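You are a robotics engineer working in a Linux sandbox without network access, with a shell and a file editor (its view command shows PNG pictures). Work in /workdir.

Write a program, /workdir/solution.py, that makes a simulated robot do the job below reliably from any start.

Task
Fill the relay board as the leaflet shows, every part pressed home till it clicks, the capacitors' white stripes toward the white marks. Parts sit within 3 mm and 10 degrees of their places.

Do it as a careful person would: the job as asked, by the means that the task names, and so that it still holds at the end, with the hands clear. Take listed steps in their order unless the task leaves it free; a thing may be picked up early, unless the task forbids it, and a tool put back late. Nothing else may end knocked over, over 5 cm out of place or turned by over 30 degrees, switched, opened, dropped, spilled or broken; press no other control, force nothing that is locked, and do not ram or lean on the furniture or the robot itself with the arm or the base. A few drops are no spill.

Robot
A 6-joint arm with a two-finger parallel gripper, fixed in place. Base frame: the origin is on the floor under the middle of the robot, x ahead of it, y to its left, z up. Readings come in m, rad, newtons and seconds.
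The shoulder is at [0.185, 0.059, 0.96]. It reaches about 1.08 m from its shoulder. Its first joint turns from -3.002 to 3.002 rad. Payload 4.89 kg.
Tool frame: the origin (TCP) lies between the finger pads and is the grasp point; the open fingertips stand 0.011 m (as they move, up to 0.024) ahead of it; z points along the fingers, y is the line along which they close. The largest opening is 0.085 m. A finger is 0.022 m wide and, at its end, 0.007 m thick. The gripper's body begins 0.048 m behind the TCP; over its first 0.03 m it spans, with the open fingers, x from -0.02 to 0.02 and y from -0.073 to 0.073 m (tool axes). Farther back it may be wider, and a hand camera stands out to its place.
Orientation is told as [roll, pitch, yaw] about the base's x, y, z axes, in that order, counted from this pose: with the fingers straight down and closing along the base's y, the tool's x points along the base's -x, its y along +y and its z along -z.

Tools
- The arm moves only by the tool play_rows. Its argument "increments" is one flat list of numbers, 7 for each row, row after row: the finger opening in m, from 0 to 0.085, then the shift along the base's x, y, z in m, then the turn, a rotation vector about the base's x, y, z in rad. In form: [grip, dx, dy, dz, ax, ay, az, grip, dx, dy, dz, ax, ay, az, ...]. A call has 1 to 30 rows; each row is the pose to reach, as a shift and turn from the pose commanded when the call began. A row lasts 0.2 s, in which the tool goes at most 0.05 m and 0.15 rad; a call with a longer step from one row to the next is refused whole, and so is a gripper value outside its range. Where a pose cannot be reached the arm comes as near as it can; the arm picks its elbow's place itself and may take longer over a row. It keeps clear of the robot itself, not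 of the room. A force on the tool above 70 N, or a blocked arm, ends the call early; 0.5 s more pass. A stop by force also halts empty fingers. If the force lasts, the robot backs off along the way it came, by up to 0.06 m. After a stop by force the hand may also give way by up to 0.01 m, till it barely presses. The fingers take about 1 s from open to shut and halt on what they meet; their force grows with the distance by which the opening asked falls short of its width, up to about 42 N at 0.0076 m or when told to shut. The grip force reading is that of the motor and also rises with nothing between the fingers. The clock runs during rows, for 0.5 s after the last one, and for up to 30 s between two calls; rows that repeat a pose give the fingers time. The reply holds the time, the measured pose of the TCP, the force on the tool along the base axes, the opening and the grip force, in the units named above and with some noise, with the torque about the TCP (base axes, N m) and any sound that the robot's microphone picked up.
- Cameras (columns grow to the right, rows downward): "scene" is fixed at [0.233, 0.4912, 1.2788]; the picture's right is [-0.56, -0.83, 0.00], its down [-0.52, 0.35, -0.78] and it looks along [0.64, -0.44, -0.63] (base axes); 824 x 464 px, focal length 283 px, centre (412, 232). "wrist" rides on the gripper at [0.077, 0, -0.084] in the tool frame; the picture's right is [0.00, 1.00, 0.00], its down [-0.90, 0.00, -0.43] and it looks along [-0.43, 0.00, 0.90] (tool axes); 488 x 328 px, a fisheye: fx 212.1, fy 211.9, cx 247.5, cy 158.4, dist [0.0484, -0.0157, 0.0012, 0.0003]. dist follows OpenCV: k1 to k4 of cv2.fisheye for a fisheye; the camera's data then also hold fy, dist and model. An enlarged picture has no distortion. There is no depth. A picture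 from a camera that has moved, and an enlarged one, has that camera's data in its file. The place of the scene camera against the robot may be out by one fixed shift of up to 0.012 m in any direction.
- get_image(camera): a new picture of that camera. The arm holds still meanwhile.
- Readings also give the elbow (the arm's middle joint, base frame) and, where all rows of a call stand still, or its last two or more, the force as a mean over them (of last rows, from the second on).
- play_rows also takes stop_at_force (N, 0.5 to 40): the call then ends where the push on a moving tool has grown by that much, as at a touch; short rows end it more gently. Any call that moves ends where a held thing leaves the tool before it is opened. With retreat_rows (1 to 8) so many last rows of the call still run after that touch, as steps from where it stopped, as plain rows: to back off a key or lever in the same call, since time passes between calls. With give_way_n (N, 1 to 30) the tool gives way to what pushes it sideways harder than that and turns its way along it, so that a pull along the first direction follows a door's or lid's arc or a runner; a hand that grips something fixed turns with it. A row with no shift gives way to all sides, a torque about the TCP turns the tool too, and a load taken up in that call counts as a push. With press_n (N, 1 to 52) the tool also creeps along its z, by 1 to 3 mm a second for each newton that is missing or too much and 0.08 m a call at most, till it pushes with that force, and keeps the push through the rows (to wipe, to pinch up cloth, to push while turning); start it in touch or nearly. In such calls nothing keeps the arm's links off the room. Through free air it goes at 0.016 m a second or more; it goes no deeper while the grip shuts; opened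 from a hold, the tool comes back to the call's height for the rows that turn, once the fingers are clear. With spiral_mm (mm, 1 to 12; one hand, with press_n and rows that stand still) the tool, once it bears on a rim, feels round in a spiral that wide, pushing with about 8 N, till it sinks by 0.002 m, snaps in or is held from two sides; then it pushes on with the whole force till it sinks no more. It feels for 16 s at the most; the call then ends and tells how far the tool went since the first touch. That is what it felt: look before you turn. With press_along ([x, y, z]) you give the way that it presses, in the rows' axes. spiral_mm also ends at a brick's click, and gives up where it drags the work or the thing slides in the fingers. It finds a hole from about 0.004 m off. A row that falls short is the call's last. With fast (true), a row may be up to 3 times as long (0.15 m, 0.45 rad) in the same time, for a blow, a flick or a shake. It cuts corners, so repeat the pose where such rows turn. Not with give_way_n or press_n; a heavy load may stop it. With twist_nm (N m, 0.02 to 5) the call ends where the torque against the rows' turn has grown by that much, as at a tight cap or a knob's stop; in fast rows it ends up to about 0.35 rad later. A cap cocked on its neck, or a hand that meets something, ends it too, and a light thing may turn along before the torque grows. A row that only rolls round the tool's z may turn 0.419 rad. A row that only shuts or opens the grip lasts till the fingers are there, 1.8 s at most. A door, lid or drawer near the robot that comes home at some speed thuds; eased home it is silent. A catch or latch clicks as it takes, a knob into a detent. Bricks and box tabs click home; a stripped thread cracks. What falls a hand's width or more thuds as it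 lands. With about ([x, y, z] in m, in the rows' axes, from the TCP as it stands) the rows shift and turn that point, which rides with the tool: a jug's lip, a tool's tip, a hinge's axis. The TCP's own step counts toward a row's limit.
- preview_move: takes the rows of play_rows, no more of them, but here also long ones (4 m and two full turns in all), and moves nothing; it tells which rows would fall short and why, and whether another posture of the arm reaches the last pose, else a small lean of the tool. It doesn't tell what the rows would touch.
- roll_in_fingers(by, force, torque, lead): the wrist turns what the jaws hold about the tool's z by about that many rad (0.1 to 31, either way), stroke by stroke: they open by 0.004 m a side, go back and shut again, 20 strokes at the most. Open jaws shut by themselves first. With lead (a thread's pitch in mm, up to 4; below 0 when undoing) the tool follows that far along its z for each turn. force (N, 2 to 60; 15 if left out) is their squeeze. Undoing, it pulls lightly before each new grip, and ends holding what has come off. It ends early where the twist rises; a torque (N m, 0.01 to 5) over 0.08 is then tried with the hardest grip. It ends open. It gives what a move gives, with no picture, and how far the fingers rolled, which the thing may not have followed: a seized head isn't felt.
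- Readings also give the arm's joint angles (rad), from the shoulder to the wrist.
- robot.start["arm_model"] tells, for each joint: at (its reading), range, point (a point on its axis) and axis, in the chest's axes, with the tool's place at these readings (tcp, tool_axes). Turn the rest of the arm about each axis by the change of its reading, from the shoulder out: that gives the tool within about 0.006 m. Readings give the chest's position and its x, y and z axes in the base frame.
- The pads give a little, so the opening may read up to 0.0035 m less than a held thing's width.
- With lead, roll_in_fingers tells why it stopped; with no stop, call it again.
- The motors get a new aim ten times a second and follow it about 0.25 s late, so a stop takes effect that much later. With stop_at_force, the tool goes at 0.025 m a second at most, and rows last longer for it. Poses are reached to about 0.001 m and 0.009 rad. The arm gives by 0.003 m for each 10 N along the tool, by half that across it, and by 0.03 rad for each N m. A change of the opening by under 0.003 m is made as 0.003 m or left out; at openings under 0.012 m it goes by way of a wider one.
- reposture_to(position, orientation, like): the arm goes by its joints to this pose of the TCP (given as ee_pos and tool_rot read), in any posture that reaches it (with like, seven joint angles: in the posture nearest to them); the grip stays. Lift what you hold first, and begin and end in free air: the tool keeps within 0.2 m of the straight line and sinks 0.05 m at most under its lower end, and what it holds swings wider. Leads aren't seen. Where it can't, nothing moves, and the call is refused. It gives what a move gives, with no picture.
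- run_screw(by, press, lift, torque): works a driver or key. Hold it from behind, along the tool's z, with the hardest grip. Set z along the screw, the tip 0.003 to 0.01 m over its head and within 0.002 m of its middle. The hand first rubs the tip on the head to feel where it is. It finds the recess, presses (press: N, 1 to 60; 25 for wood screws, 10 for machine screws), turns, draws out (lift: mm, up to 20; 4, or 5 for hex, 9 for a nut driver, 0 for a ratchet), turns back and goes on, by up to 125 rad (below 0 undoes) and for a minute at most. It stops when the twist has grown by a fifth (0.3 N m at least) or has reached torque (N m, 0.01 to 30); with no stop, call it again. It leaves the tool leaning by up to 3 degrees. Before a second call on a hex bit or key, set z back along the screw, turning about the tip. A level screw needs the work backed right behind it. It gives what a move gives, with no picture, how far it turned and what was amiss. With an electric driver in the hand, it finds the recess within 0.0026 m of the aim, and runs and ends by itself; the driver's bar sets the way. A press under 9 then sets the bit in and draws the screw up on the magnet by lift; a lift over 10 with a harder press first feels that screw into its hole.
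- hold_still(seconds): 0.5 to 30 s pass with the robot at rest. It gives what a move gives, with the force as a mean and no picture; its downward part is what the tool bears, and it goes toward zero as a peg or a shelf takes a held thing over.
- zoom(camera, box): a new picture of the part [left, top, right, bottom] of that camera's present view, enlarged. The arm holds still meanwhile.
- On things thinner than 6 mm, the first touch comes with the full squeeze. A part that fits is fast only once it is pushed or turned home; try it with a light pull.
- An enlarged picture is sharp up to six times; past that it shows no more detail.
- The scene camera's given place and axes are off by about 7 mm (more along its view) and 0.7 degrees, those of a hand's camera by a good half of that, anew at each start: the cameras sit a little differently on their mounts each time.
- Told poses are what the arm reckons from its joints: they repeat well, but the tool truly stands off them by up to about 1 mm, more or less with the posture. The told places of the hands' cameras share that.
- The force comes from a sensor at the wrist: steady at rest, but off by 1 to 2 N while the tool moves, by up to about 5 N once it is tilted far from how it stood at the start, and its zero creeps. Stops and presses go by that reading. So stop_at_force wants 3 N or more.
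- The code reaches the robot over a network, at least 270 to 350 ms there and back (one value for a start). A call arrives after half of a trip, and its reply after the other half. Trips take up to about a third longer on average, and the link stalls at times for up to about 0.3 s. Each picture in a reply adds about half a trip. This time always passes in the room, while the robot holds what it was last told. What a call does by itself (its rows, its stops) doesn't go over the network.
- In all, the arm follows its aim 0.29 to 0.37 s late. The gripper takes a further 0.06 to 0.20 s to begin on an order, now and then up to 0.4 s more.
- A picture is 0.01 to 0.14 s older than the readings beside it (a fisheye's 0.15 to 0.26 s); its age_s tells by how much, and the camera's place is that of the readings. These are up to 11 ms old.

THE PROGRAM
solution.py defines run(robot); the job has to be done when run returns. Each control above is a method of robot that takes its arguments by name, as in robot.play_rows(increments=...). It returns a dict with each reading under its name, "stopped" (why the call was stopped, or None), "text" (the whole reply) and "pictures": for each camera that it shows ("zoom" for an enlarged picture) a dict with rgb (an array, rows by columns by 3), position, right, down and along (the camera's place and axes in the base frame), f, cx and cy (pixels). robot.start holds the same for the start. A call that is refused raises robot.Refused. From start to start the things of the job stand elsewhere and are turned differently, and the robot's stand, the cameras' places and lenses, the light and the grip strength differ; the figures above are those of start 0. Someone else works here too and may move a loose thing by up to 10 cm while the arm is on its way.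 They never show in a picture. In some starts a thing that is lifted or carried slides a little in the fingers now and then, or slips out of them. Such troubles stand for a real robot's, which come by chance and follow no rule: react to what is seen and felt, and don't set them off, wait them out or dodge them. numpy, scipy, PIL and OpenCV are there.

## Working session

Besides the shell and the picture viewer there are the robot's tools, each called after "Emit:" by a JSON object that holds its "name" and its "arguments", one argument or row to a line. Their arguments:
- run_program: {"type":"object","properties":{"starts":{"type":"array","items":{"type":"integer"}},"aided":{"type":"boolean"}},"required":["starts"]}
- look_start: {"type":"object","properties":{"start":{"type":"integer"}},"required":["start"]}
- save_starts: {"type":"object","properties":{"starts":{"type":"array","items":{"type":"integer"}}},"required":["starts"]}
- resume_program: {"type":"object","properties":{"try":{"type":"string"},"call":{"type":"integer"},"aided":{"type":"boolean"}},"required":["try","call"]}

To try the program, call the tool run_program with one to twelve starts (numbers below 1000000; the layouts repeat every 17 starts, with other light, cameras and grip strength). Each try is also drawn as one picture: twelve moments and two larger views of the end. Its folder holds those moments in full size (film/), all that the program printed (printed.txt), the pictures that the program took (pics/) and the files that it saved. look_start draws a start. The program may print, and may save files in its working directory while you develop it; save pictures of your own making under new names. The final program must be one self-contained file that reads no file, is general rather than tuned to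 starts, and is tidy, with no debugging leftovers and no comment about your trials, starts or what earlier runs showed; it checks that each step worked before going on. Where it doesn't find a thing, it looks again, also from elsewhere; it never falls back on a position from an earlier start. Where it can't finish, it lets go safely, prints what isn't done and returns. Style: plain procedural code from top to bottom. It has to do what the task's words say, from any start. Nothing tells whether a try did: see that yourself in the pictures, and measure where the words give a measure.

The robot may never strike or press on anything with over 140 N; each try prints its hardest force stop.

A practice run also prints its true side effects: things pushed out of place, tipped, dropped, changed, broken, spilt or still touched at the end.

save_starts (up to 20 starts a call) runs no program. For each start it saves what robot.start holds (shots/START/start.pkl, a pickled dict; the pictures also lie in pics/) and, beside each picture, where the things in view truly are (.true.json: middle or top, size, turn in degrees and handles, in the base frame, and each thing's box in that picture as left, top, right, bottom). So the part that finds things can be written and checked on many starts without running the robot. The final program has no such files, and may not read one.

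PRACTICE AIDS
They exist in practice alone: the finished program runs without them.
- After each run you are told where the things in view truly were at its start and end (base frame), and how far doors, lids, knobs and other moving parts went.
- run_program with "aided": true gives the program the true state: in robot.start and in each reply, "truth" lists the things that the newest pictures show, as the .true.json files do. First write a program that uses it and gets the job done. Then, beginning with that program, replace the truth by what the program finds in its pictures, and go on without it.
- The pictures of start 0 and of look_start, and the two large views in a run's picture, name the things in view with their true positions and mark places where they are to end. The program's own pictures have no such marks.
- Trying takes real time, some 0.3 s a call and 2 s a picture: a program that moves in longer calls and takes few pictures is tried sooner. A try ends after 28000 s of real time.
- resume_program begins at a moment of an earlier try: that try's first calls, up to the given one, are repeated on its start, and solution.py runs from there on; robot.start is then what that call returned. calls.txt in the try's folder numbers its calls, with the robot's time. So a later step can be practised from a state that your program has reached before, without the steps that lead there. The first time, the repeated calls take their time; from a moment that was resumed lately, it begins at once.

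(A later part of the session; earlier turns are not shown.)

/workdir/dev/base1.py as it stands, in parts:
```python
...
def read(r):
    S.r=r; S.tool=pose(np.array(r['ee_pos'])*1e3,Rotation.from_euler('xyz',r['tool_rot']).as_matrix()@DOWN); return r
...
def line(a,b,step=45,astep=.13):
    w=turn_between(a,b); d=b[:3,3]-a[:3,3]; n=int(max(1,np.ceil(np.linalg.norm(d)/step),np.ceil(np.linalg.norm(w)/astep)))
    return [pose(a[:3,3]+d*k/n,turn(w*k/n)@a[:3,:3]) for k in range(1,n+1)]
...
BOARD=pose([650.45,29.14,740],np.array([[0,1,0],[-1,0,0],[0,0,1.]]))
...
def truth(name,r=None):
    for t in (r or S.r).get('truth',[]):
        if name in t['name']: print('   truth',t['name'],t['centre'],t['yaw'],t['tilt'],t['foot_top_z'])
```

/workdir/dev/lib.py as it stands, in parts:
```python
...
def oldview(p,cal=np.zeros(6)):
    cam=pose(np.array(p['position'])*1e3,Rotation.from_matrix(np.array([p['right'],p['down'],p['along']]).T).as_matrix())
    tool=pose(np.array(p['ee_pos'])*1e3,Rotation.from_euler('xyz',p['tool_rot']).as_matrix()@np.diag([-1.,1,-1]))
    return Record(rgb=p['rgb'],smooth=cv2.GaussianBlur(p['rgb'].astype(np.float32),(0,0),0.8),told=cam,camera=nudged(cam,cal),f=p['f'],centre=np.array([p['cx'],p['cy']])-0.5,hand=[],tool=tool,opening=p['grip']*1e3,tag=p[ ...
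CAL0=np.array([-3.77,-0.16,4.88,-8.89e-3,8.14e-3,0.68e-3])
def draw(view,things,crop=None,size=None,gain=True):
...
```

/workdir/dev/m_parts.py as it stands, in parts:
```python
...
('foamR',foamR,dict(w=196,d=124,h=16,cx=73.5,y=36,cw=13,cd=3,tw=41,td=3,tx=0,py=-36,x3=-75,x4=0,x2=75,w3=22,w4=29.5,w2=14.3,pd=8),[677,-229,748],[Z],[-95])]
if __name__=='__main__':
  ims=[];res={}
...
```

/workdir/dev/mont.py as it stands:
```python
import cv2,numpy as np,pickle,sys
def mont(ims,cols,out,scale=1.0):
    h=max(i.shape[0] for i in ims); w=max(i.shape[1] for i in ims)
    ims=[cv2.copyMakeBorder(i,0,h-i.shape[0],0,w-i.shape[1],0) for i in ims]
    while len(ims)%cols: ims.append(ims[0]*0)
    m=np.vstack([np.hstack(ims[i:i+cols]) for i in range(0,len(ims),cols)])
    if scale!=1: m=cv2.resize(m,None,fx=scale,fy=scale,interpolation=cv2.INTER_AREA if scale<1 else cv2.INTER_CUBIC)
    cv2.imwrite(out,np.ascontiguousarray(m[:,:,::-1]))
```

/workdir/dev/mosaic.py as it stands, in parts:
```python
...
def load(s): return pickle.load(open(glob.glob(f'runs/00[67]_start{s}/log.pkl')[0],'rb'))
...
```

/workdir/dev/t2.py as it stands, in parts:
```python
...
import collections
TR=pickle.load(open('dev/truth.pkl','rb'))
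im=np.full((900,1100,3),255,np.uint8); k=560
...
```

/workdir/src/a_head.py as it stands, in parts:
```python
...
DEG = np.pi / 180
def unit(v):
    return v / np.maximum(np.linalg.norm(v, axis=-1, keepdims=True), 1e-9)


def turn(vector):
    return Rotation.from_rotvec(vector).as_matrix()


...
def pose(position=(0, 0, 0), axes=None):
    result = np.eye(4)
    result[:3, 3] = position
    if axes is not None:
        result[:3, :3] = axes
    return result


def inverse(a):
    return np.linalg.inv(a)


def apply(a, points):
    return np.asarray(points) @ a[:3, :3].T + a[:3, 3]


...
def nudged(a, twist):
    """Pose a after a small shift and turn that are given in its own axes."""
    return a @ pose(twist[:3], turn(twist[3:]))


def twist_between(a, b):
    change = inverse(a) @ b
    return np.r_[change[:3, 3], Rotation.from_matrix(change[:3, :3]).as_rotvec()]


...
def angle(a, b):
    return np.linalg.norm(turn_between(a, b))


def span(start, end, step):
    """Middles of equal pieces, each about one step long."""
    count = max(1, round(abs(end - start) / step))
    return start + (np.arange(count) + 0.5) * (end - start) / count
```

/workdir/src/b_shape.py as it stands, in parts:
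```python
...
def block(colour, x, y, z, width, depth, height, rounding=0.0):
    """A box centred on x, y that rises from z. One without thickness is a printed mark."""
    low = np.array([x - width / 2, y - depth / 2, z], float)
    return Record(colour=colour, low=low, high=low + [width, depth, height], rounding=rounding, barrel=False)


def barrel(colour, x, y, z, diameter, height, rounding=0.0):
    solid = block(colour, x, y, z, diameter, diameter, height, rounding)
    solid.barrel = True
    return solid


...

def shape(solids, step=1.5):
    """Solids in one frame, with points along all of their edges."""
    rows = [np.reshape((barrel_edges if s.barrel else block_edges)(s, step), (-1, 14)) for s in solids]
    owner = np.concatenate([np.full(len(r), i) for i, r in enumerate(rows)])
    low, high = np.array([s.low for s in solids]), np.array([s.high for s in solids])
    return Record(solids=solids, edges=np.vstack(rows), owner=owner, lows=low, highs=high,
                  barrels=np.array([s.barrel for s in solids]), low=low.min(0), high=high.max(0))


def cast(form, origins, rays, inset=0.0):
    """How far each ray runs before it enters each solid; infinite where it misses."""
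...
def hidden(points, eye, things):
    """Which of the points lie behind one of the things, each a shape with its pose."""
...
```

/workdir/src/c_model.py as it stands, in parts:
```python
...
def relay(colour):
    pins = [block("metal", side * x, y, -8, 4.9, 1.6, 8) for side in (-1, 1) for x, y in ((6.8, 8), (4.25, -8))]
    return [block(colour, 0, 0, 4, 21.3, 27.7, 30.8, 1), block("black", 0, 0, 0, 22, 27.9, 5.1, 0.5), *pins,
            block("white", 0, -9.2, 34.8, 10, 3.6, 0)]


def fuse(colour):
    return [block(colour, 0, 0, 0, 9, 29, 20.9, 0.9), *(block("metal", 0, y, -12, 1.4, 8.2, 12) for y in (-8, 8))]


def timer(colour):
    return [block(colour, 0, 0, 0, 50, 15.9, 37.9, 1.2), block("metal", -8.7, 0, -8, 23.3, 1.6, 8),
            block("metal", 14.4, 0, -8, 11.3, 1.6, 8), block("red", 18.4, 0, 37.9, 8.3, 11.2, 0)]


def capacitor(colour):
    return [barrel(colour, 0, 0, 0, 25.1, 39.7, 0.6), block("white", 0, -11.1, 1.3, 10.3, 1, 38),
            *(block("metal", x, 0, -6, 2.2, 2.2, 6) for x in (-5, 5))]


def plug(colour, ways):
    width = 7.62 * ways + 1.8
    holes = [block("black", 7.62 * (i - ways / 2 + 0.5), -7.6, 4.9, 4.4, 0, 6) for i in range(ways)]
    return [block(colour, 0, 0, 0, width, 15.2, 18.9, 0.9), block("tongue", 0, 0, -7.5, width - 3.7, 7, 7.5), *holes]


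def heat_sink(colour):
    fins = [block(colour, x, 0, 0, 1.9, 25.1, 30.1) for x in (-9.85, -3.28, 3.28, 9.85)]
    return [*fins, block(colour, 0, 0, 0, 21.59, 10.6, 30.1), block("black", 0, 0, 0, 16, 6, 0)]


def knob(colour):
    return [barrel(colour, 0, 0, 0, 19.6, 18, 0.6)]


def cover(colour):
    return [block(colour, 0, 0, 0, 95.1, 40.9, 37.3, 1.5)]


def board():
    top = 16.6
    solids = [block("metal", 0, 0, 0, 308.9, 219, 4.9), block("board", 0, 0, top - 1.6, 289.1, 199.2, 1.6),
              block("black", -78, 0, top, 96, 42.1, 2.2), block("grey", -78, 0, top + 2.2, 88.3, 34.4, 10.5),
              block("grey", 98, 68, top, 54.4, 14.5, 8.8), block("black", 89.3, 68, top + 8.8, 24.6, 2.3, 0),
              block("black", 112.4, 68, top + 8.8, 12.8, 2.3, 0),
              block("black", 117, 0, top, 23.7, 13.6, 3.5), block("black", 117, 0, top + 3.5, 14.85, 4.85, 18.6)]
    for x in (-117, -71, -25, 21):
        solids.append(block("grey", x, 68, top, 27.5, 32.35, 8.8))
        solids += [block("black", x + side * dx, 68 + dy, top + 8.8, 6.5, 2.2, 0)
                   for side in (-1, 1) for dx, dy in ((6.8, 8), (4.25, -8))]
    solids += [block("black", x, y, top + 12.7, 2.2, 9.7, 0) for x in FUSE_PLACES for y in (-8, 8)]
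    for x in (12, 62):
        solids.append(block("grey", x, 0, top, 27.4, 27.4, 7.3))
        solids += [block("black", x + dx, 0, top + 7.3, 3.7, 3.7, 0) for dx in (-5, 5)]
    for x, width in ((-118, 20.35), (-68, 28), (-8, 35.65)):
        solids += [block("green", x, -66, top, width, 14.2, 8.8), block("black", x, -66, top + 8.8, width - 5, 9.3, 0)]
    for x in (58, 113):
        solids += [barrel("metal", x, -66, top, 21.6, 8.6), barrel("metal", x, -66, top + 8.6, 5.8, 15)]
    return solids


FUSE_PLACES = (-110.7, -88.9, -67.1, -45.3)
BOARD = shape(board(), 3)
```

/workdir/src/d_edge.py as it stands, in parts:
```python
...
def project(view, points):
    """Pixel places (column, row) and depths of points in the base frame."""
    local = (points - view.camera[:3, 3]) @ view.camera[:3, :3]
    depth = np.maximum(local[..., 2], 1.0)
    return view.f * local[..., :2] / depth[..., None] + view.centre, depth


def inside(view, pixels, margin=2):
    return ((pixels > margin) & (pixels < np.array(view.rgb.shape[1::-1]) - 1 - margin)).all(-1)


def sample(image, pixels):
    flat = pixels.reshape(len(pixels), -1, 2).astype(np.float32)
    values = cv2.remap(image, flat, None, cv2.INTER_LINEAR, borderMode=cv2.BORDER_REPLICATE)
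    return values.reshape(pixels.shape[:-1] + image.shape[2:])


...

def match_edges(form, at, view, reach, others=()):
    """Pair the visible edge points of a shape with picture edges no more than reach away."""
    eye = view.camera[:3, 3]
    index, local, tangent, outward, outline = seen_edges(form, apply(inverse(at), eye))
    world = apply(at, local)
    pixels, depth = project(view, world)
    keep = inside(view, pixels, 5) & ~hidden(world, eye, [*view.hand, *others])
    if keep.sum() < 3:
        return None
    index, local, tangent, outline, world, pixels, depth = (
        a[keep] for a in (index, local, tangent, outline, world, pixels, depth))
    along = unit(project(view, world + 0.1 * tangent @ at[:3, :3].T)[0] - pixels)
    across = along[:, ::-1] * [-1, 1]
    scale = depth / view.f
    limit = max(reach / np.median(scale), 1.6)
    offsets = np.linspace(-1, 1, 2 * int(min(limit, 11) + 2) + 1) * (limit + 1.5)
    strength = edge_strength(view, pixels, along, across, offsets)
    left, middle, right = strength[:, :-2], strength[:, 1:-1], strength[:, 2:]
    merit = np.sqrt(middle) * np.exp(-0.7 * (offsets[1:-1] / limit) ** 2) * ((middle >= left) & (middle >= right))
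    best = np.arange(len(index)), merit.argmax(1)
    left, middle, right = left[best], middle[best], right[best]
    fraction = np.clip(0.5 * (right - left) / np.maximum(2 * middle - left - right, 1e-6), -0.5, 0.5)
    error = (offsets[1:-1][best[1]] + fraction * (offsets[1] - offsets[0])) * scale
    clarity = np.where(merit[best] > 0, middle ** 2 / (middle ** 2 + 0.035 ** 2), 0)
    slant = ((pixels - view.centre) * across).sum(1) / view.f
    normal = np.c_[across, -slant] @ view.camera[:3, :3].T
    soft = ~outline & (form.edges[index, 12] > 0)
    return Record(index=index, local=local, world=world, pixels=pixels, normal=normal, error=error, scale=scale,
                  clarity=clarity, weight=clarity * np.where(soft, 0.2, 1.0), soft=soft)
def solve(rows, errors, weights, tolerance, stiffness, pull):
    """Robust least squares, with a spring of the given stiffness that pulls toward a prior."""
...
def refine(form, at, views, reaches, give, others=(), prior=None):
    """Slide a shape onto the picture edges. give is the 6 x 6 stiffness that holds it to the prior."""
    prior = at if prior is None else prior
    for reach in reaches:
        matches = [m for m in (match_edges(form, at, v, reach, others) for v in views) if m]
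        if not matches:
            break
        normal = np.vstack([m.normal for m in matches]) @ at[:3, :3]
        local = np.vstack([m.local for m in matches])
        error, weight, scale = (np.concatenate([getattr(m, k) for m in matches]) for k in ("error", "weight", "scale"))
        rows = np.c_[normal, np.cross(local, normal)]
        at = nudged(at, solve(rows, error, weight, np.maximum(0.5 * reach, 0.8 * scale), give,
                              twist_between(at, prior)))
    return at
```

View /workdir/v/a.png

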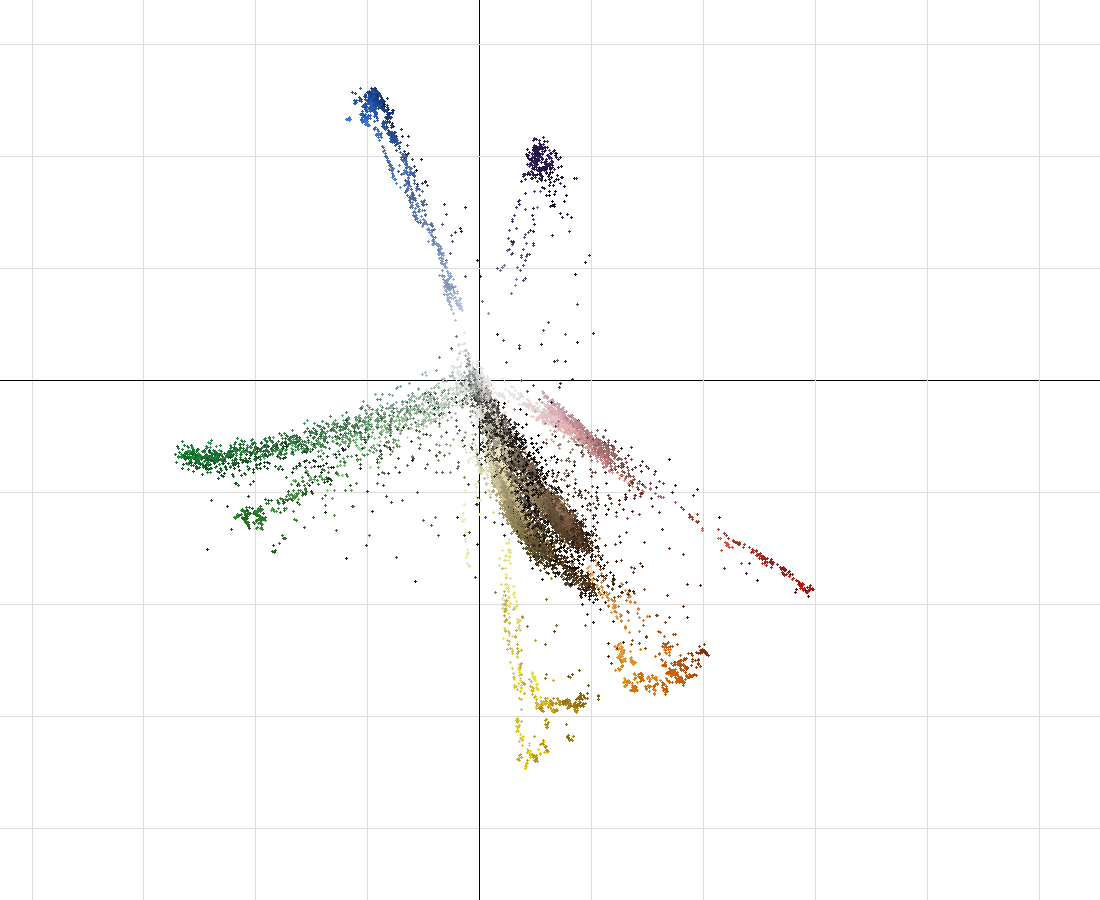

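```bash
cd /workdir; cat > dev/t1.py <<'E'
from lib import *
L=pickle.load(open('runs/005_start0/log.pkl','rb')); P=pickle.load(open('dev/parts0.pkl','rb'))
ims=[]
for tag,z in (('cap',18),('sink',15),('plug4',6),('timer',16)):
    V=[oldview(p,CAL0) for p in L if p['tag']==tag]; V=(V[1:] if len(V)>4 else V+V)[:4]
    ims+=[draw(v,[],crop=(apply(P[tag][1],[0,0,z]),32),size=260) for v in V]
mont(ims,8,'v/a.png',.8)
E
python dev/t1.py
```

```text
(no output)
```

View /workdir/v/a.png

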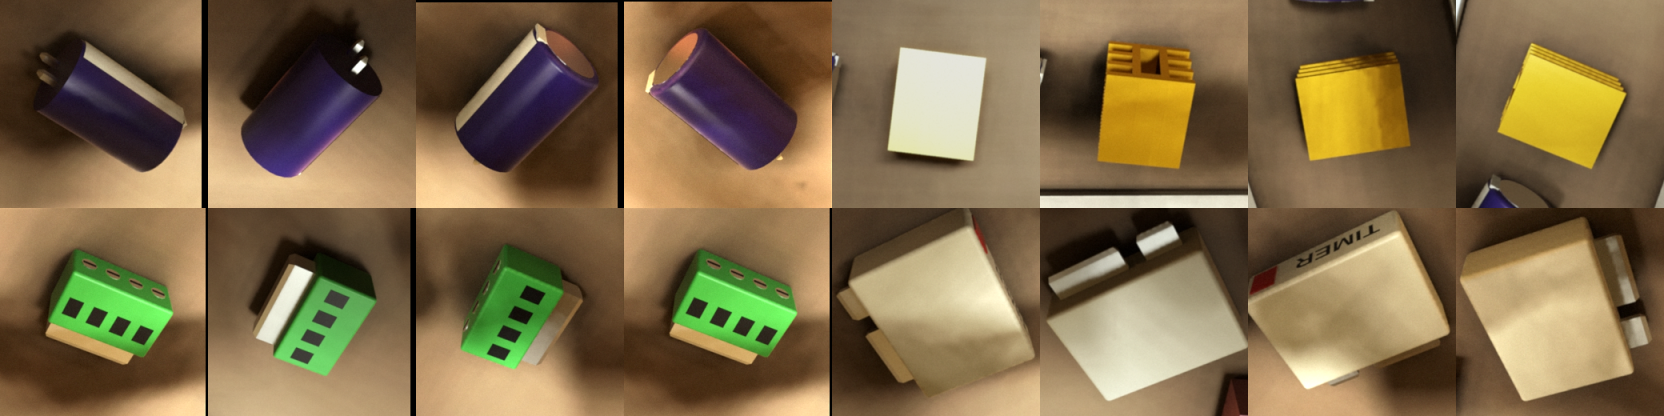

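```bash
cd /workdir; cat > src/e_colour.py <<'E'
# ---------------------------------------------------------------- colours

TABLE_TINT = np.array([1.22, 1.0, 0.76], np.float32)
TINTS = {  # hue and its spread in degrees, least and greatest saturation
    "blue": (111, 16, 0.10, 1), "purple": (75, 17, 0.10, 1), "board": (195, 9, 0.12, 1), "green": (212, 17, 0.13, 1),
    "yellow": (276, 11, 0.34, 1), "gold": (283, 11, 0.38, 1), "orange": (305, 13, 0.45, 1), "red": (328, 12, 0.38, 1),
    "pink": (332, 14, 0.09, 0.36), "table": (301, 12, 0.17, 0.42), "cream": (285, 50, -1, 0.17),
    "white": (0, 360, -1, 0.15), "clear": (295, 40, -1, 0.2)}
cameras = Record(white={"wrist": np.ones(3, np.float32), "scene": np.ones(3, np.float32)}, error=np.eye(4), mount=None)


def ramp(value, width):
    return np.clip(0.5 + value / width, 0, 1)


def colour_map(view, colour):
    """For each pixel, from 0 to 1, how much it looks like this colour."""
    if not view.maps:
        red, green, blue = np.moveaxis(view.smooth / cameras.white[view.source], 2, 0)
        level = np.maximum(np.maximum(red, green), blue) + 10
        size, hue = cv2.cartToPolar((red - green) * 0.707, (2 * blue - red - green) * 0.408, angleInDegrees=True)
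        view.maps.update(hue=hue, saturation=size / level, black=ramp(0.4 - level / np.median(level), 0.3))
    if colour not in view.maps:
        hue, spread, least, most = TINTS[colour]
        saturation = view.maps["saturation"]
        off = abs((view.maps["hue"] - hue + 180) % 360 - 180) * (saturation > 0.07)
        view.maps[colour] = (ramp(spread - off, 8) * ramp(saturation - least, 0.1)
                             * ramp(most - saturation, 0.12)).astype(np.float32)
    return view.maps[colour]


def grid(frame, xs, ys, z):
    """Points in a level plane, by rows and columns, given in a frame that lies on the table."""
    return apply(frame, np.stack([*np.meshgrid(xs, ys), np.full((len(ys), len(xs)), z)], -1))


def shadow(view, things, colours=None, margin=3):
    """Mask of the pixels that these things take up; with colours, only their solids of those colours."""
    mask = np.zeros(view.rgb.shape[:2], np.uint8)
    for form, at in things:
        for solid in form.solids:
            if colours is None or solid.colour in colours:
                pixels, depth = project(view, apply(at, corners(solid.low, solid.high)))
                if (depth > 20).sum() > 2:
                    hull = cv2.convexHull(pixels[depth > 20].clip(-9e3, 9e3).round().astype(np.int32))
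                    cv2.fillConvexPoly(mask, hull, 1)
    return cv2.dilate(mask, np.ones((2 * margin + 1,) * 2, np.uint8))


def from_above(views, colour, points, known=()):
    """How much each point of a grid has this colour in the views, and how many views show it."""
    total, count = np.zeros((2, *points.shape[:2]), np.float32)
    for view in views:
        pixels = project(view, points)[0]
        seen = inside(view, pixels) & (sample(shadow(view, [*view.hand, *known]), pixels) == 0)
        total += seen * sample(colour_map(view, colour), pixels)
        count += seen
    return total / np.maximum(count, 1), count


def rectangles(level, seen, step, width, depth, turns):
    """How much brighter than its rim a rectangle is about each cell, at the best of these turns."""
    half = int(np.hypot(width, depth) / 2 / step + 12 / step)
    x, y = np.meshgrid(*[np.arange(-half, half + 1) * step] * 2)
    scores = []
    for a in turns:
        out = np.maximum(abs(x * np.cos(a) + y * np.sin(a)) - width / 2, abs(y * np.cos(a) - x * np.sin(a)) - depth / 2)
        means = []
        for region in ((out < 0) & (out > -25), (out > 2) & (out < 12)):
            kernel = (region / region.sum()).astype(np.float32)
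            share = cv2.filter2D(seen.astype(np.float32), -1, kernel, borderType=cv2.BORDER_CONSTANT)
            total = cv2.filter2D(level * seen, -1, kernel, borderType=cv2.BORDER_CONSTANT)
            means.append((total / np.maximum(share, 0.05), share))
        scores.append((means[0][0] - means[1][0]) * np.minimum(1, 1.3 * means[0][1]) * (means[1][1] > 0.2))
    return np.max(scores, 0), np.asarray(turns)[np.argmax(scores, 0)]


def find_rectangle(views, colour, frame, reach, size, turns, known=(), step=3.0):
    """Pose and contrast of the best level rectangle of this colour within reach of a frame's origin."""
    xs, ys = (np.arange(-1, 1, step / (r + size[0] * 0.7)) * (r + size[0] * 0.7) for r in reach)
    level, count = from_above(views, colour, grid(frame, xs, ys, size[2]), known)
    score, turned = rectangles(level, count > 0, step, *size[:2], turns)
    score *= (abs(xs) < reach[0]) & (abs(ys) < reach[1])[:, None]
    row, column = np.unravel_index(score.argmax(), score.shape)
    return frame @ pose([xs[column], ys[row], 0], turn(Z * turned[row, column])), score.max()


E
python - <<'E'
s=open('/workdir/src/a_head.py').read()
if 'def corners' not in s:
    s=s.replace('def span(','''def corners(low, high):
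    return np.array(np.meshgrid(*zip(low, high))).reshape(3, -1).T


def span(''')
    open('/workdir/src/a_head.py','w').write(s)
E
cat > src/c_rig.py <<'E'
# ---------------------------------------------------------------- the hand, in the tool's frame

def fingertip(opening):
    """How far the fingertips stand ahead of the TCP."""
    return np.sqrt(57.5 ** 2 - (opening / 2 - 5.7) ** 2) - 33


def fingers(opening):
    tip, solids = fingertip(opening), []
    for side in (-1, 1):
        for width, thickness, start, end in ((22, 7.5, 38, 0), (22, 13, 38, 13), (28, 33, 60, 33)):
            solids.append(block("black", 0, side * (opening + thickness) / 2, tip - start, width, thickness, start - end))
    return solids


def hand_body(opening):
    return [block("black", 0, 0, -100, 40, 126 + opening / 4, 52), barrel("black", 0, 0, -160, 78, 72),
            block("black", -40, 0, -115, 28, 34, 38), block("black", 83, 0, -113, 37, 30, 36),
            block("black", 55, 0, -135, 50, 20, 35), barrel("black", 0, 0, -295, 84, 135)]


E
cat >> dev/lib.py <<'E'
def mkview(p,err=np.eye(4),source='wrist'):
    v=oldview(p); v.camera=v.told@err; v.maps={}; v.source=source
    if source=='wrist': v.hand=[(shape(fingers(v.opening),99),v.tool)]
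    return v
def startview(s):
    p=dict(pickle.load(open(f'/workdir/shots/{s}/start.pkl','rb'))['pictures']['scene'],ee_pos=[0,0,0],tool_rot=[0,0,0],grip=0,tag='scene'); return mkview(p,source='scene')
def tiles(s,tags=('tile','first')): return [mkview(p) for p in pickle.load(open(glob.glob(f'/workdir/runs/00[67]_start{s}/log.pkl')[0],'rb')) if p['tag'] in tags and p['rgb'].shape[0]==488]
E
cat > dev/t3.py <<'E'
from lib import *
def calibrate(views,at,error):
    give=np.diag([.001]*3+[1]*3+[.02]*3+[3000]*3)
    for reach in (7,5,3,2,1.5,1,1):
        rows,errs,ws=[],[],[]
        for v in views:
            v.camera=v.told@error; m=match_edges(BOARD,at,v,reach)
            if m:
                a,b=m.normal@at[:3,:3],m.normal@v.camera[:3,:3]
                rows.append(np.c_[a,np.cross(m.local,a),-b,-np.cross(apply(inverse(v.camera),m.world),b)]); errs.append(m.error); ws.append(m.weight)
        st=solve(np.vstack(rows),np.concatenate(errs),np.concatenate(ws),.5*reach,give*30,np.r_[np.zeros(6),twist_between(error,np.eye(4))])
        at,error=nudged(at,st[:6]),nudged(error,st[6:])
    for v in views: v.camera=v.told@error
    e=np.concatenate(errs);w=np.concatenate(ws)
    return at,error,(w*np.exp(-(e/.6)**2)).mean()
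ims=[];res={}
for s in range(17):
    t0=time.time(); cameras.white['wrist']=np.ones(3,np.float32)
    F=pose([700,0,740],turn(-Z*np.pi/2))
    a,c=find_rectangle([startview(s)],'board',F,(350,250),(289,199,16.6),np.arange(-90,90,6)*DEG,step=6)
    V=tiles(s)
    b,c2=find_rectangle(V,'board',a,(40,40),(289,199,16.6),np.arange(-6,7,1.5)*DEG)
    b,err,q=calibrate(V,b,np.eye(4))
    ring=grid(b,np.arange(-400,400,8.),np.array([-170,-150,-130,130,150.]),0); px=[]
    for v in V:
        u=project(v,ring)[0]; px.append(sample(v.smooth,u)[inside(v,u)]); v.maps={}
    px=np.vstack(px); white=(np.median(px/(px[:,1:2]+1),0)/TABLE_TINT).astype(np.float32); cameras.white['wrist']=white
    print(s,a[:2,3],round(c,2),round(c2,2),b[:3,3],np.degrees(Rotation.from_matrix(b[:3,:3]).as_rotvec()),round(q,2),white,round(time.time()-t0,1))
    res[s]=(b,err,white)
    G=grid(b,np.arange(-640,640,3.2),np.arange(560,-240,-3.2),0); tot=0;n=0
    for v in V:
        u=project(v,G)[0]; ok=(inside(v,u)&(sample(shadow(v,v.hand),u)==0))[...,None]; tot=tot+ok*sample(v.smooth,u); n=n+ok
    im=np.clip(tot/np.maximum(n,1)*1.3,0,255).astype(np.uint8)
    for y in (-200,200,300,400): cv2.line(im,(0,int((560-y)/3.2)),(12,int((560-y)/3.2)),(255,255,255))
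    ims.append(im)
pickle.dump(res,open('dev/boards.pkl','wb')); mont(ims[:16],4,'v/a.png')
E
python dev/t3.py
```

```text
0 [637.7  48.3] 0.63 0.71 [648.91  31.1  743.34] [ -0.23  -0.16 -90.07] 0.49 [0.94 0.99 0.99] 4.4
1 [631.7  30.3] 0.44 0.41 [652.9   28.35 743.46] [  0.07   0.04 -90.02] 0.61 [1.05 0.99 0.96] 4.2
2 [757.7 -65.7] 0.49 0.75 [749.45 -70.04 738.87] [  0.08  -0.05 -90.05] 0.53 [0.98 0.99 0.98] 4.2
3 [601.7 -23.7] 0.63 0.51 [599.13 -17.86 738.99] [  0.     0.02 -90.03] 0.59 [1.06 0.99 1.01] 4.1
4 [757.7  84.3] 0.42 0.47 [752.54  80.95 738.26] [  0.23  -0.09 -90.02] 0.52 [1.06 0.99 0.93] 4.2
5 [751.7  84.3] 0.55 0.42 [748.62  83.61 739.46] [  0.13  -0.08 -90.04] 0.53 [1.03 0.99 0.89] 4.4
6 [619.7 108.3] 0.54 0.59 [650.65 131.26 739.66] [  0.09  -0.16 -89.99] 0.53 [1.03 0.99 0.98] 4.1
7 [601.7 -23.7] 0.52 0.38 [600.69 -20.91 743.31] [ -0.04   0.11 -89.98] 0.63 [0.99 0.99 0.94] 4.0
8 [691.7 -59.7] 0.68 0.68 [699.66 -73.88 739.81] [  0.14  -0.02 -89.9 ] 0.53 [1.01 0.99 1.02] 4.2
9 [703.7  78.3] 0.53 0.57 [699.53  84.34 740.28] [ -0.07  -0.08 -89.88] 0.54 [1.02 0.99 0.94] 3.8
10 [583.7  90.3] 0.63 0.46 [601.78  78.98 742.28] [ -0.11  -0.02 -89.97] 0.6 [0.97 0.99 0.97] 3.7
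11 [655.7  84.3] 0.56 0.46 [649.2   77.02 739.81] [ -0.07   0.12 -90.04] 0.61 [1.01 0.99 0.93] 4.2
12 [739.7  48.3] 0.34 0.41 [750.24  27.21 743.63] [  0.22  -0.04 -89.95] 0.55 [1.08 0.99 0.88] 4.4
13 [649.7  72.3] 0.62 0.58 [651.17  80.51 737.43] [ -0.05   0.01 -90.02] 0.61 [1.05 0.99 0.99] 4.7
14 [751.7  66.3] 0.32 0.52 [750.66  81.2  739.88] [  0.03   0.03 -89.96] 0.52 [1.04 0.99 0.92] 4.5
15 [649.7 102.3] 0.55 0.5 [648.78  80.2  741.09] [ -0.03   0.08 -90.06] 0.59 [1.01 0.99 0.98] 4.5
16 [631.7 -89.7] 0.4 0.37 [647.13 -66.57 740.11] [  0.    -0.06 -89.99] 0.61 [1.03 0.99 0.89] 4.5
```

View /workdir/v/a.png

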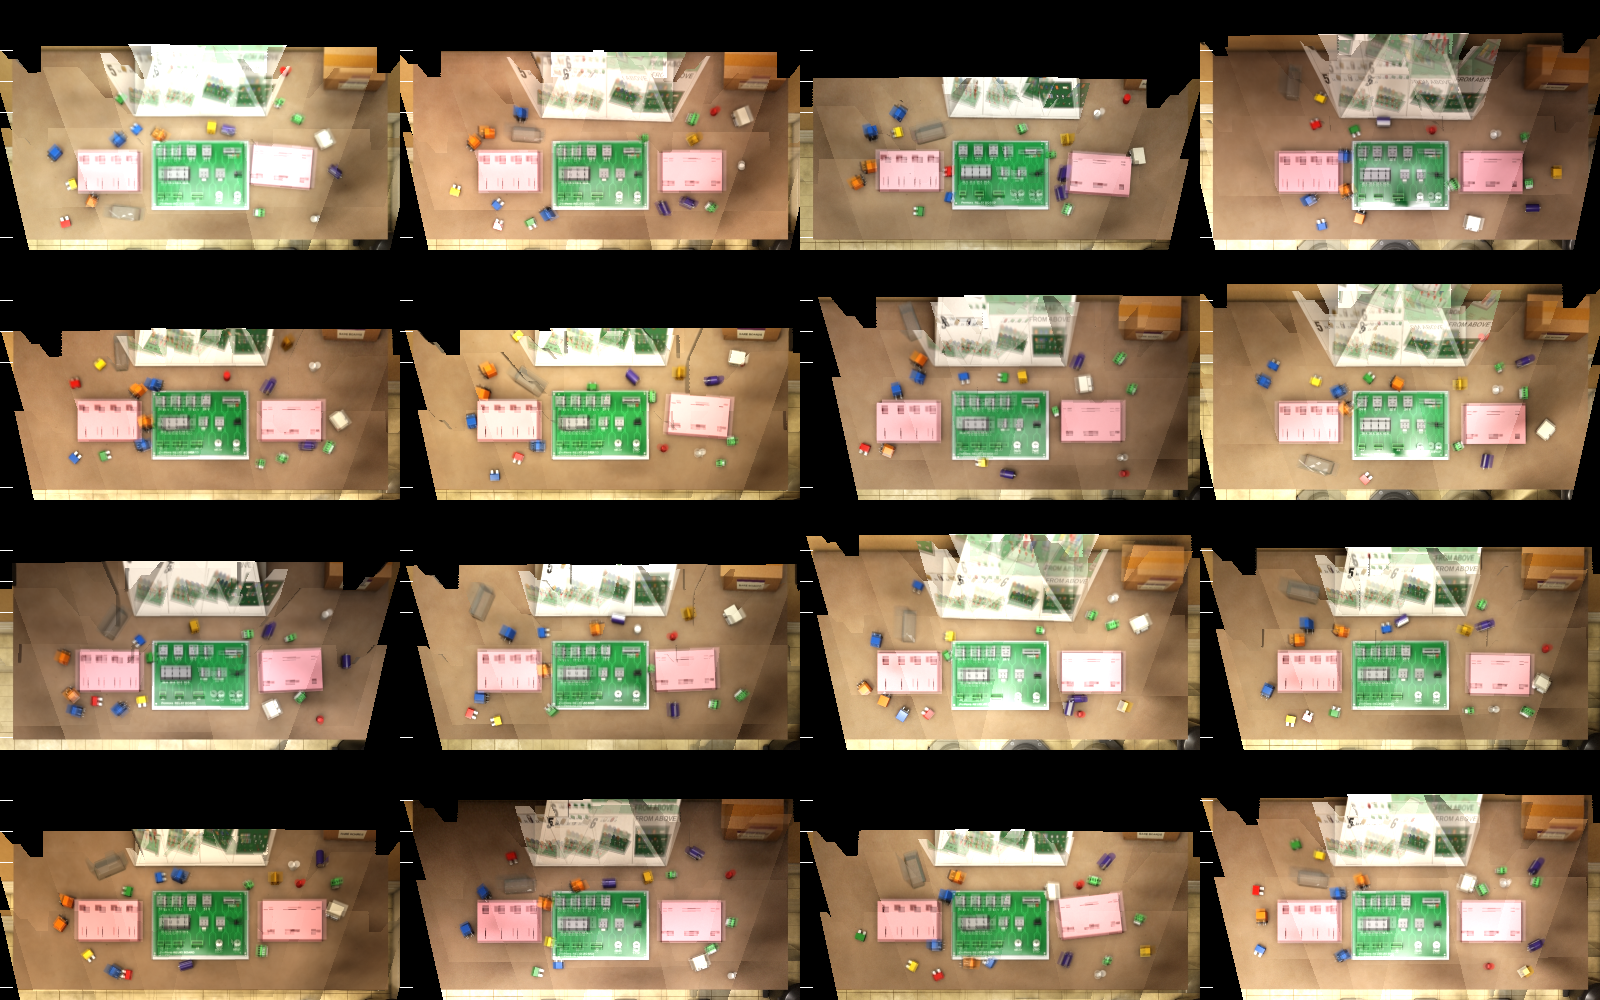

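```bash
cd /workdir
python - <<'E'
s=open('/workdir/src/b_shape.py').read()
s=s.replace('''    return Record(colour=colour, low=low, high=low + [width, depth, height], rounding=rounding, barrel=False)
''','''    return Record(colour=colour, low=low, high=low + [width, depth, height], rounding=rounding, barrel=False)
''')
s=s.replace('''def shape(solids, step=1.5):
    """Solids in one frame, with points along all of their edges."""''','''def shape(solids, step=1.5, paint=()):
    """Solids in one frame, with points along their edges. Paint colours the surfaces within it."""''')
s=s.replace('''    return Record(solids=solids, edges''','''    return Record(solids=solids, paint=[*solids, *paint], edges''')
open('/workdir/src/b_shape.py','w').write(s)

s=open('/workdir/src/d_edge.py').read()
s=s.replace('''def match_edges(form, at, view, reach, others=()):
    """Pair the visible edge points of a shape with picture edges no more than reach away."""''','''def match_edges(form, at, view, reach, others=(), tinted=False):
    """Pair the visible edge points of a shape with picture edges no more than reach away.

    If tinted, the outline of the shape's body prefers edges where the body's colour ends.
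    """''')
s=s.replace('''    index, local, tangent, outline, world, pixels, depth = (
        a[keep] for a in (index, local, tangent, outline, world, pixels, depth))''','''    index, local, tangent, outward, outline, world, pixels, depth = (
        a[keep] for a in (index, local, tangent, outward, outline, world, pixels, depth))''')
s=s.replace('''    best = np.arange(len(index)), merit.argmax(1)
''','''    if tinted:
        out = np.sign(((project(view, world + outward @ at[:3, :3].T)[0] - pixels) * across).sum(1))[:, None]
        line = pixels[:, None] + offsets[None, 1:-1, None] * across[:, None]
        within, without = (sample(colour_map(view, form.solids[0].colour), line + (side * out * across)[:, None])
                           for side in (-2.5, 2.5))
        body = outline & form.body[index]
        merit[body] *= 0.3 + np.clip(within - without, 0, 1)[body]
    best = np.arange(len(index)), merit.argmax(1)
''')
s=s.replace('''(match_edges(form, at, v, reach, others) for v in views)''','''(match_edges(form, at, v, reach, others, reach > 2) for v in views)''')
open('/workdir/src/d_edge.py','w').write(s)
s=open('/workdir/src/b_shape.py').read()
s=s.replace('''                  barrels=np.array([s.barrel for s in solids]), low''','''                  body=np.array([s.colour == solids[0].colour for s in solids])[owner],
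                  barrels=np.array([s.barrel for s in solids]), low''')
open('/workdir/src/b_shape.py','w').write(s)

s=open('/workdir/src/c_model.py').read()
s=s.replace('''block("metal", 0, 0, 0, 308.9, 219, 4.9), block("board", 0, 0, top - 1.6, 289.1, 199.2, 1.6),''','''block("board", 0, 0, top - 1.6, 289.1, 199.2, 1.6), block("metal", 0, 0, 0, 308.9, 219, 4.9),''')
s=s.replace('block("tongue"','block("metal"')
s=s[:s.index('FUSE_PLACES = (')]+'''def foam(pockets):
    return [block("pink", 0, 0, 0, 196.3, 124.3, 18), *(block("black", x, y, 18, w, d, 0) for x, y, w, d in pockets)]


def new_part(name, solids, socket, pocket=None, rests=(X, -X), turns=1, depth=None, paint=()):
    """A part with its socket (x, y, seat height) and its pockets (foam, x, y) in a foam block.

    rests are the axes of the part that may point up where it lies, turns tells how many ways
    round it fits, and depth how far it goes in.
    """
    form, body = shape(solids, 1.2, paint), shape([s for s in solids if s.colour != "metal"], 99)
    return Record(name=name, colour=solids[0].colour, form=form, coarse=shape(solids, 3, paint), low=body.low,
                  high=body.high, middle=(body.low + body.high) / 2, barrel=solids[0].barrel, socket=pose(socket),
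                  pocket=pocket, rests=rests, turns=turns, depth=depth or -form.low[2], at=None, home=False)


def leaflet_parts():
    """The parts in the order of the leaflet's steps."""
    across = (-72.9, -24.3, 24.3, 72.9)
    rolls = [turn(Z * a) @ X for a in span(0, 2 * np.pi, 1.05)]
    stripe = [block("white", 0, -12.4, 1.3, 10.3, 2, 38)]
    parts = [new_part(f"{colour} relay", relay(colour), (x, 68, 25.4), [(0, p, 36) for p in across])
             for colour, x in zip(("orange", "blue", "blue", "orange"), (-117, -71, -25, 21))]
    parts += [new_part(f"{colour} fuse", fuse(colour), (x, 0, 29.3), [(0, p, -36) for p in across], (X,), 2)
              for colour, x in zip(("yellow", "green", "red", "blue"), FUSE_PLACES)]
    parts.append(new_part("fuse cover", cover("clear"), (-78, 0, 18.8), None, (Z,), 2, 31.4))
    parts.append(new_part("heat sink", heat_sink("gold"), (117, 0, 20.1), None, (X, Y), 2, 18.6))
    parts += [new_part("capacitor", capacitor("purple"), (x, 0, 23.9), [(1, -72.9, 36), (1, 72.9, 36)], rolls,
                       paint=stripe) for x in (12, 62)]
    parts.append(new_part("timer", timer("cream"), (98, 68, 25.4), [(1, 0, 36)], (Y, -Y)))
    parts += [new_part(f"{colour} knob", knob(colour), (x, -66, 26), None, (Z,), 8, 14)
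              for colour, x in (("red", 58), ("white", 113))]
    parts += [new_part(f"{ways}-way plug", plug("green", ways), (x, -66, 25.4), [(1, p, -36)], (-Y,))
              for ways, x, p in ((2, -118, 72.9), (3, -68, -72.9), (4, -8, 0))]
    return parts


FUSE_PLACES = (-110.7, -88.9, -67.1, -45.3)
BOARD = shape(board(), 3)
FOAMS = (shape(foam([(x, *rest) for x in (-72.9, -24.3, 24.3, 72.9) for rest in ((36, 19.3, 18.55), (-36, 2.4, 25))]), 2),
         shape(foam([(-72.9, 36, 12.9, 2.9), (0, 36, 40.9, 2.55), (72.9, 36, 12.9, 2.9),
                     (-72.9, -36, 21.6, 7.75), (0, -36, 29.3, 7.75), (72.9, -36, 14.1, 7.75)]), 2))


'''
open('/workdir/src/c_model.py','w').write(s)
E
cat > src/f_find.py <<'E'
# ---------------------------------------------------------------- finding how a part lies

LOOSE = np.diag([0.02] * 3 + [20] * 3)
world = Record(board=None, foams=[None, None], leaflet=None, parts=[])


def level_give(at, slide=0.02, tilt=3000):
    """Stiffness that lets a thing slide and turn on the table, but hardly rise or tilt."""
    up = np.outer(at[2, :3], at[2, :3])
    return np.block([[slide * np.eye(3) + tilt / 1000 * up, 0 * up], [0 * up, 10 * up + tilt * (np.eye(3) - up)]])


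def resting(part, up, heading, place):
    """Pose of a part that rests at this place with the given one of its axes up."""
    level = unit(np.cross(up, Z)) if abs(up[2]) < 0.9 else X
    axes = turn(Z * heading) @ np.array([level, np.cross(up, level), up])
    if part.barrel and abs(up[2]) < 0.9:
        below = part.high[0]
    else:
        below = -((corners(part.form.low, part.form.high) - part.middle) @ up).min()
    return pose(place + Z * below - axes @ part.middle, axes)


def colour_match(form, at, view, others):
    """Per colour of a shape: its pixels' count and agreement; and how much body colour spills round it."""
    eye = view.camera[:3, 3]
    pixels, depth = project(view, apply(at, corners(form.low - 3, form.high + 3)))
    pixels = np.stack(np.meshgrid(*np.linspace(pixels.min(0), pixels.max(0), 44).T), -1)
    rays = np.concatenate([(pixels - view.centre) / view.f, np.ones((44, 44, 1))], -1).reshape(-1, 3) @ view.camera[:3, :3].T
    back = inverse(at)
    far = cast(form, apply(back, eye), rays @ back[:3, :3].T).min(1)
    hit = np.isfinite(far)
    points = eye + np.where(hit, far, depth.mean())[:, None] * rays
    seen = inside(view, pixels).ravel() & ~hidden(points, eye, [*view.hand, *others])
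    local, label = apply(back, points), np.full(len(rays), "", "U8")
    for solid in form.paint:
        label[hit & ((local > solid.low - 0.05) & (local < solid.high + 0.05)).all(1)] = solid.colour
    result = {colour: sample(colour_map(view, colour), pixels).ravel()[seen & (label == colour)]
              for colour in {s.colour for s in form.paint} - {"metal"}}
    rim = cv2.dilate(hit.reshape(44, 44).astype(np.uint8), np.ones((5, 5), np.uint8)).ravel() > hit
    return result, sample(colour_map(view, form.solids[0].colour), pixels).ravel()[seen & rim]


def edge_support(form, at, views, others=(), reach=1.0):
    """The share of a shape's edges that the views bear out, and the same weighed by how many they show."""
    found = count = 0.0
    for view in views:
        match = match_edges(form, at, view, reach, others)
        if match:
            found += (match.weight * np.exp(-(match.error / np.maximum(0.4 * reach, 0.7 * match.scale)) ** 2)).sum()
            count += np.where(match.soft, 0.2, 1).sum()
    return found / (count + 5), (found - 0.4 * count) / (0.3 * len(form.edges) * len(views))


def judge(form, at, views, others=()):
    """How well a shape at this pose explains the views, in edges and in colours."""
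    matches = [colour_match(form, at, view, others) for view in views]
    score = edge_support(form, at, views, others)[1]
    for colour in matches[0][0]:
        agreement = np.concatenate([m[0][colour] for m in matches])
        if colour == form.solids[0].colour:
            spill = np.concatenate([m[1] for m in matches])
            score += 0.4 * (agreement.sum() / (len(agreement) + 5) - spill.sum() / (len(spill) + 5))
        else:
            score += 0.3 * (agreement - 0.4).sum() / (len(agreement) + 40)
    return score


def other_ways(part, at):
    """The poses that fill about the same room: rolled about the part's axis, or end for end."""
    rolls = span(0, 2 * np.pi, 15 * DEG) - 7.5 * DEG if part.barrel else np.arange(4) * np.pi / 2
    rolls = rolls[rolls < 2 * np.pi / part.turns - 0.01]
    ends = [np.eye(3), turn(unit(np.cross(Z, np.cross(at[2, :3], Z)) + 1e-6 * X) * np.pi)]
    return [at @ pose(part.middle, end @ turn(Z * a)) @ pose(-part.middle) for end in ends for a in rolls]


def best_pose(part, starts, views, others=(), keep=3):
    """Fit the part from each starting pose. Gives the best pose, its score and its lead over unlike ones."""
    rough = [refine(part.coarse, at, views, (6, 3.5, 2.1), level_give(at), others) for at in starts]
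    rough.sort(key=lambda at: -edge_support(part.coarse, at, views, others, 2.0)[1])
    fits = [refine(part.form, at, views, (3, 2, 1.2, 0.8), LOOSE, others) for at in rough[:keep]]
    best = max(fits, key=lambda at: judge(part.form, at, views, others))
    fits += [refine(part.coarse, at, views, (2.1, 1.2, 0.8), LOOSE, others) for at in other_ways(part, best)[1:]]
    scores = np.array([judge(part.form, at, views, others) for at in fits])
    best = fits[scores.argmax()]
    unlike = [s for s, at in zip(scores, fits) if not alike(part, at, best)]
    return refine(part.form, best, views, (1.2, 0.8, 0.5), LOOSE, others), scores.max(), scores.max() - max(unlike, default=-9)


def same_ways(part):
    return [pose(axes=turn(Z * 2 * np.pi * i / part.turns)) for i in range(part.turns)]


def alike(part, a, b, within=30 * DEG):
    return min(angle(a @ way, b) for way in same_ways(part)) < within


def search(part, place, views, others=(), rests=None):
    """Best pose of a part that rests near this place, whichever way it is turned."""
    starts = []
    for up in rests or part.rests:
        whole = 2 * np.pi / (part.turns if abs(up[2]) > 0.9 else 1)
        starts += [resting(part, up, a, place) for a in span(0, whole, (45 if part.barrel else 20) * DEG)]
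    return best_pose(part, starts, views, others)


E
cat > dev/t4.py <<'E'
from lib import *
TR=pickle.load(open('dev/truth.pkl','rb')); BB=pickle.load(open('dev/boards.pkl','rb'))
NAMES={'clear fuse cover':'fuse cover','gold heat sink':'heat sink','purple capacitor':'capacitor','cream timer module':'timer','two-way terminal plug':'2-way plug','three-way terminal plug':'3-way plug','four-way terminal plug':'4-way plug','small red knob':'red knob','small white knob':'white knob'}
PARTS={p.name:p for p in leaflet_parts()}
def setup(s):
    b,err,white=BB[s]; cameras.white['wrist']=white; V=tiles(s)
    for v in V: v.camera=v.told@err
    return b,V
if __name__=='__main__':
    L=pickle.load(open('runs/005_start0/log.pkl','rb')); P0=pickle.load(open('dev/parts0.pkl','rb')); cameras.white['wrist']=BB[0][2]; err=nudged(np.eye(4),CAL0); ims=[]
    for tag,name in (('relay','blue relay'),('fuse','red fuse'),('timer','timer'),('cap','capacitor'),('plug4','4-way plug'),('sink','heat sink'),('knob','white knob'),('cover','fuse cover')):
        V=[mkview(p,err) for p in L if p['tag']==tag]; part=PARTS[name]; ref=P0[tag][1]
        for pair in ((1,2),(-1,-2),(0,1),(0,-1)):
            t0=time.time(); W=[V[i] for i in pair]; c=apply(ref,part.middle); c[2]=740; c[:2]+=np.random.randn(2)*2.5
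            at,sc,lead=search(part,c,W); w=min(same_ways(part),key=lambda w:angle(at@w,ref))
            print(f'{name:12s}',pair,twist_between(ref,at@w)*[1,1,1,57,57,57],f'score {sc:.2f} lead {lead:.2f} sup {edge_support(part.form,at,W)[0]:.2f} {time.time()-t0:.1f}s')
E
python dev/t4.py
```

```text
blue relay   (1, 2) [-0.03 -0.22  0.21 -0.16  0.08  0.08] score 0.87 lead 0.17 sup 0.78 2.9s
blue relay   (-1, -2) [-0.03 -0.04 -0.1   0.14  0.11 -0.05] score 1.01 lead 0.23 sup 0.82 2.7s
blue relay   (0, 1) [ 0.52  0.03 -0.08  0.01 -0.07  0.84] score 0.77 lead 0.10 sup 0.69 2.5s
blue relay   (0, -1) [-0.26  0.07 -0.13 -0.09  0.27  1.5 ] score 0.76 lead 0.04 sup 0.71 2.4s
red fuse     (1, 2) [-0.31  0.06  0.03 -0.1   0.98  0.2 ] score 1.12 lead 0.48 sup 0.82 1.3s
red fuse     (-1, -2) [ 0.05 -0.1  -0.46 -0.19  1.42 -0.09] score 1.14 lead 0.62 sup 0.79 1.3s
red fuse     (0, 1) [-0.38  0.05  0.21 -0.07  3.33  0.25] score 0.96 lead 0.60 sup 0.86 1.1s
red fuse     (0, -1) [-0.95  0.05  0.14  0.07  2.06 -0.25] score 1.01 lead 0.58 sup 0.86 1.1s
timer        (1, 2) [-0.02 -0.37  0.15 -0.42 -0.09 -0.01] score 0.64 lead 0.13 sup 0.70 2.8s
timer        (-1, -2) [ 0.17 -0.44 -0.2  -0.71 -0.14  0.15] score 0.64 lead 0.18 sup 0.77 2.8s
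timer        (0, 1) [ 0.   -0.38  0.08 -0.43 -0.16  0.12] score 0.71 lead 0.13 sup 0.72 2.4s
timer        (0, -1) [ 0.09  0.16 -0.27  0.04 -0.08 -0.33] score 0.77 lead 0.14 sup 0.81 2.5s
capacitor    (1, 2) [  0.06  -0.02  -0.07  -0.45  -0.4  178.34] score 0.71 lead 0.01 sup 0.76 5.1s
capacitor    (-1, -2) [ 0.09  0.13  0.01 -0.07  0.24  0.32] score 0.66 lead 0.08 sup 0.81 5.2s
capacitor    (0, 1) [-0.06  0.05 -0.05  0.   -0.1   0.11] score 0.87 lead 0.15 sup 0.84 4.9s
capacitor    (0, -1) [-0.01 -0.   -0.09 -0.13 -0.    1.14] score 0.83 lead 0.12 sup 0.84 5.0s
4-way plug   (1, 2) [-0.09  0.03 -0.05 -0.13 -0.04 -0.04] score 0.92 lead 0.29 sup 0.74 1.7s
4-way plug   (-1, -2) [-0.09  0.03 -0.05 -0.13 -0.04 -0.04] score 0.93 lead 0.29 sup 0.74 1.7s
4-way plug   (0, 1) [ 0.08  0.1  -0.09 -0.3   0.05  0.11] score 0.93 lead 0.25 sup 0.75 1.7s
4-way plug   (0, -1) [ 0.07 -0.22  0.06 -0.22 -0.09 -0.22] score 1.18 lead 0.34 sup 0.87 1.7s
heat sink    (1, 2) [ 0.56 -0.13  0.21  0.1  -0.1  -0.07] score 0.69 lead 0.02 sup 0.68 3.2s
heat sink    (-1, -2) [-0.39  0.04  0.06 -0.13 -0.47  0.15] score 0.68 lead 0.01 sup 0.62 3.1s
heat sink    (0, 1) [ 0.3  -0.09  0.04  0.09 -0.13  0.08] score 0.43 lead 0.03 sup 0.67 2.6s
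heat sink    (0, -1) [-0.33  0.13 -0.03 -0.11  0.03 -0.53] score 0.40 lead 0.00 sup 0.60 2.5s
white knob   (1, 2) [   0.25   -1.85   19.32  -45.43 -164.64    1.17] score -0.42 lead 0.02 sup 0.18 0.4s
white knob   (-1, -2) [  -0.68    3.27   17.28 -103.89 -138.6     1.28] score -0.60 lead 0.03 sup 0.11 0.4s
white knob   (0, 1) [   2.33   -6.29   18.74 -103.51 -132.29   -0.74] score -0.16 lead 0.04 sup 0.23 0.4s
white knob   (0, -1) [ -4.06  -0.27  15.67 170.44 -48.24  -0.56] score -0.65 lead 0.04 sup 0.06 0.3s
fuse cover   (1, 2) [ 0.09  0.03  0.64  0.33 -0.04 -0.15] score 0.56 lead 0.88 sup 0.58 1.0s
fuse cover   (-1, -2) [ 0.19  0.15 -0.27  0.15 -0.34  0.1 ] score 0.66 lead 0.00 sup 0.62 1.1s
fuse cover   (0, 1) [-0.26 -0.07  0.74  0.22  0.05 -0.44] score 0.46 lead 0.91 sup 0.54 0.9s
fuse cover   (0, -1) [ 0.14  0.6  -0.02  1.7  -0.18 -0.03] score 0.43 lead 0.04 sup 0.50 1.0s
```

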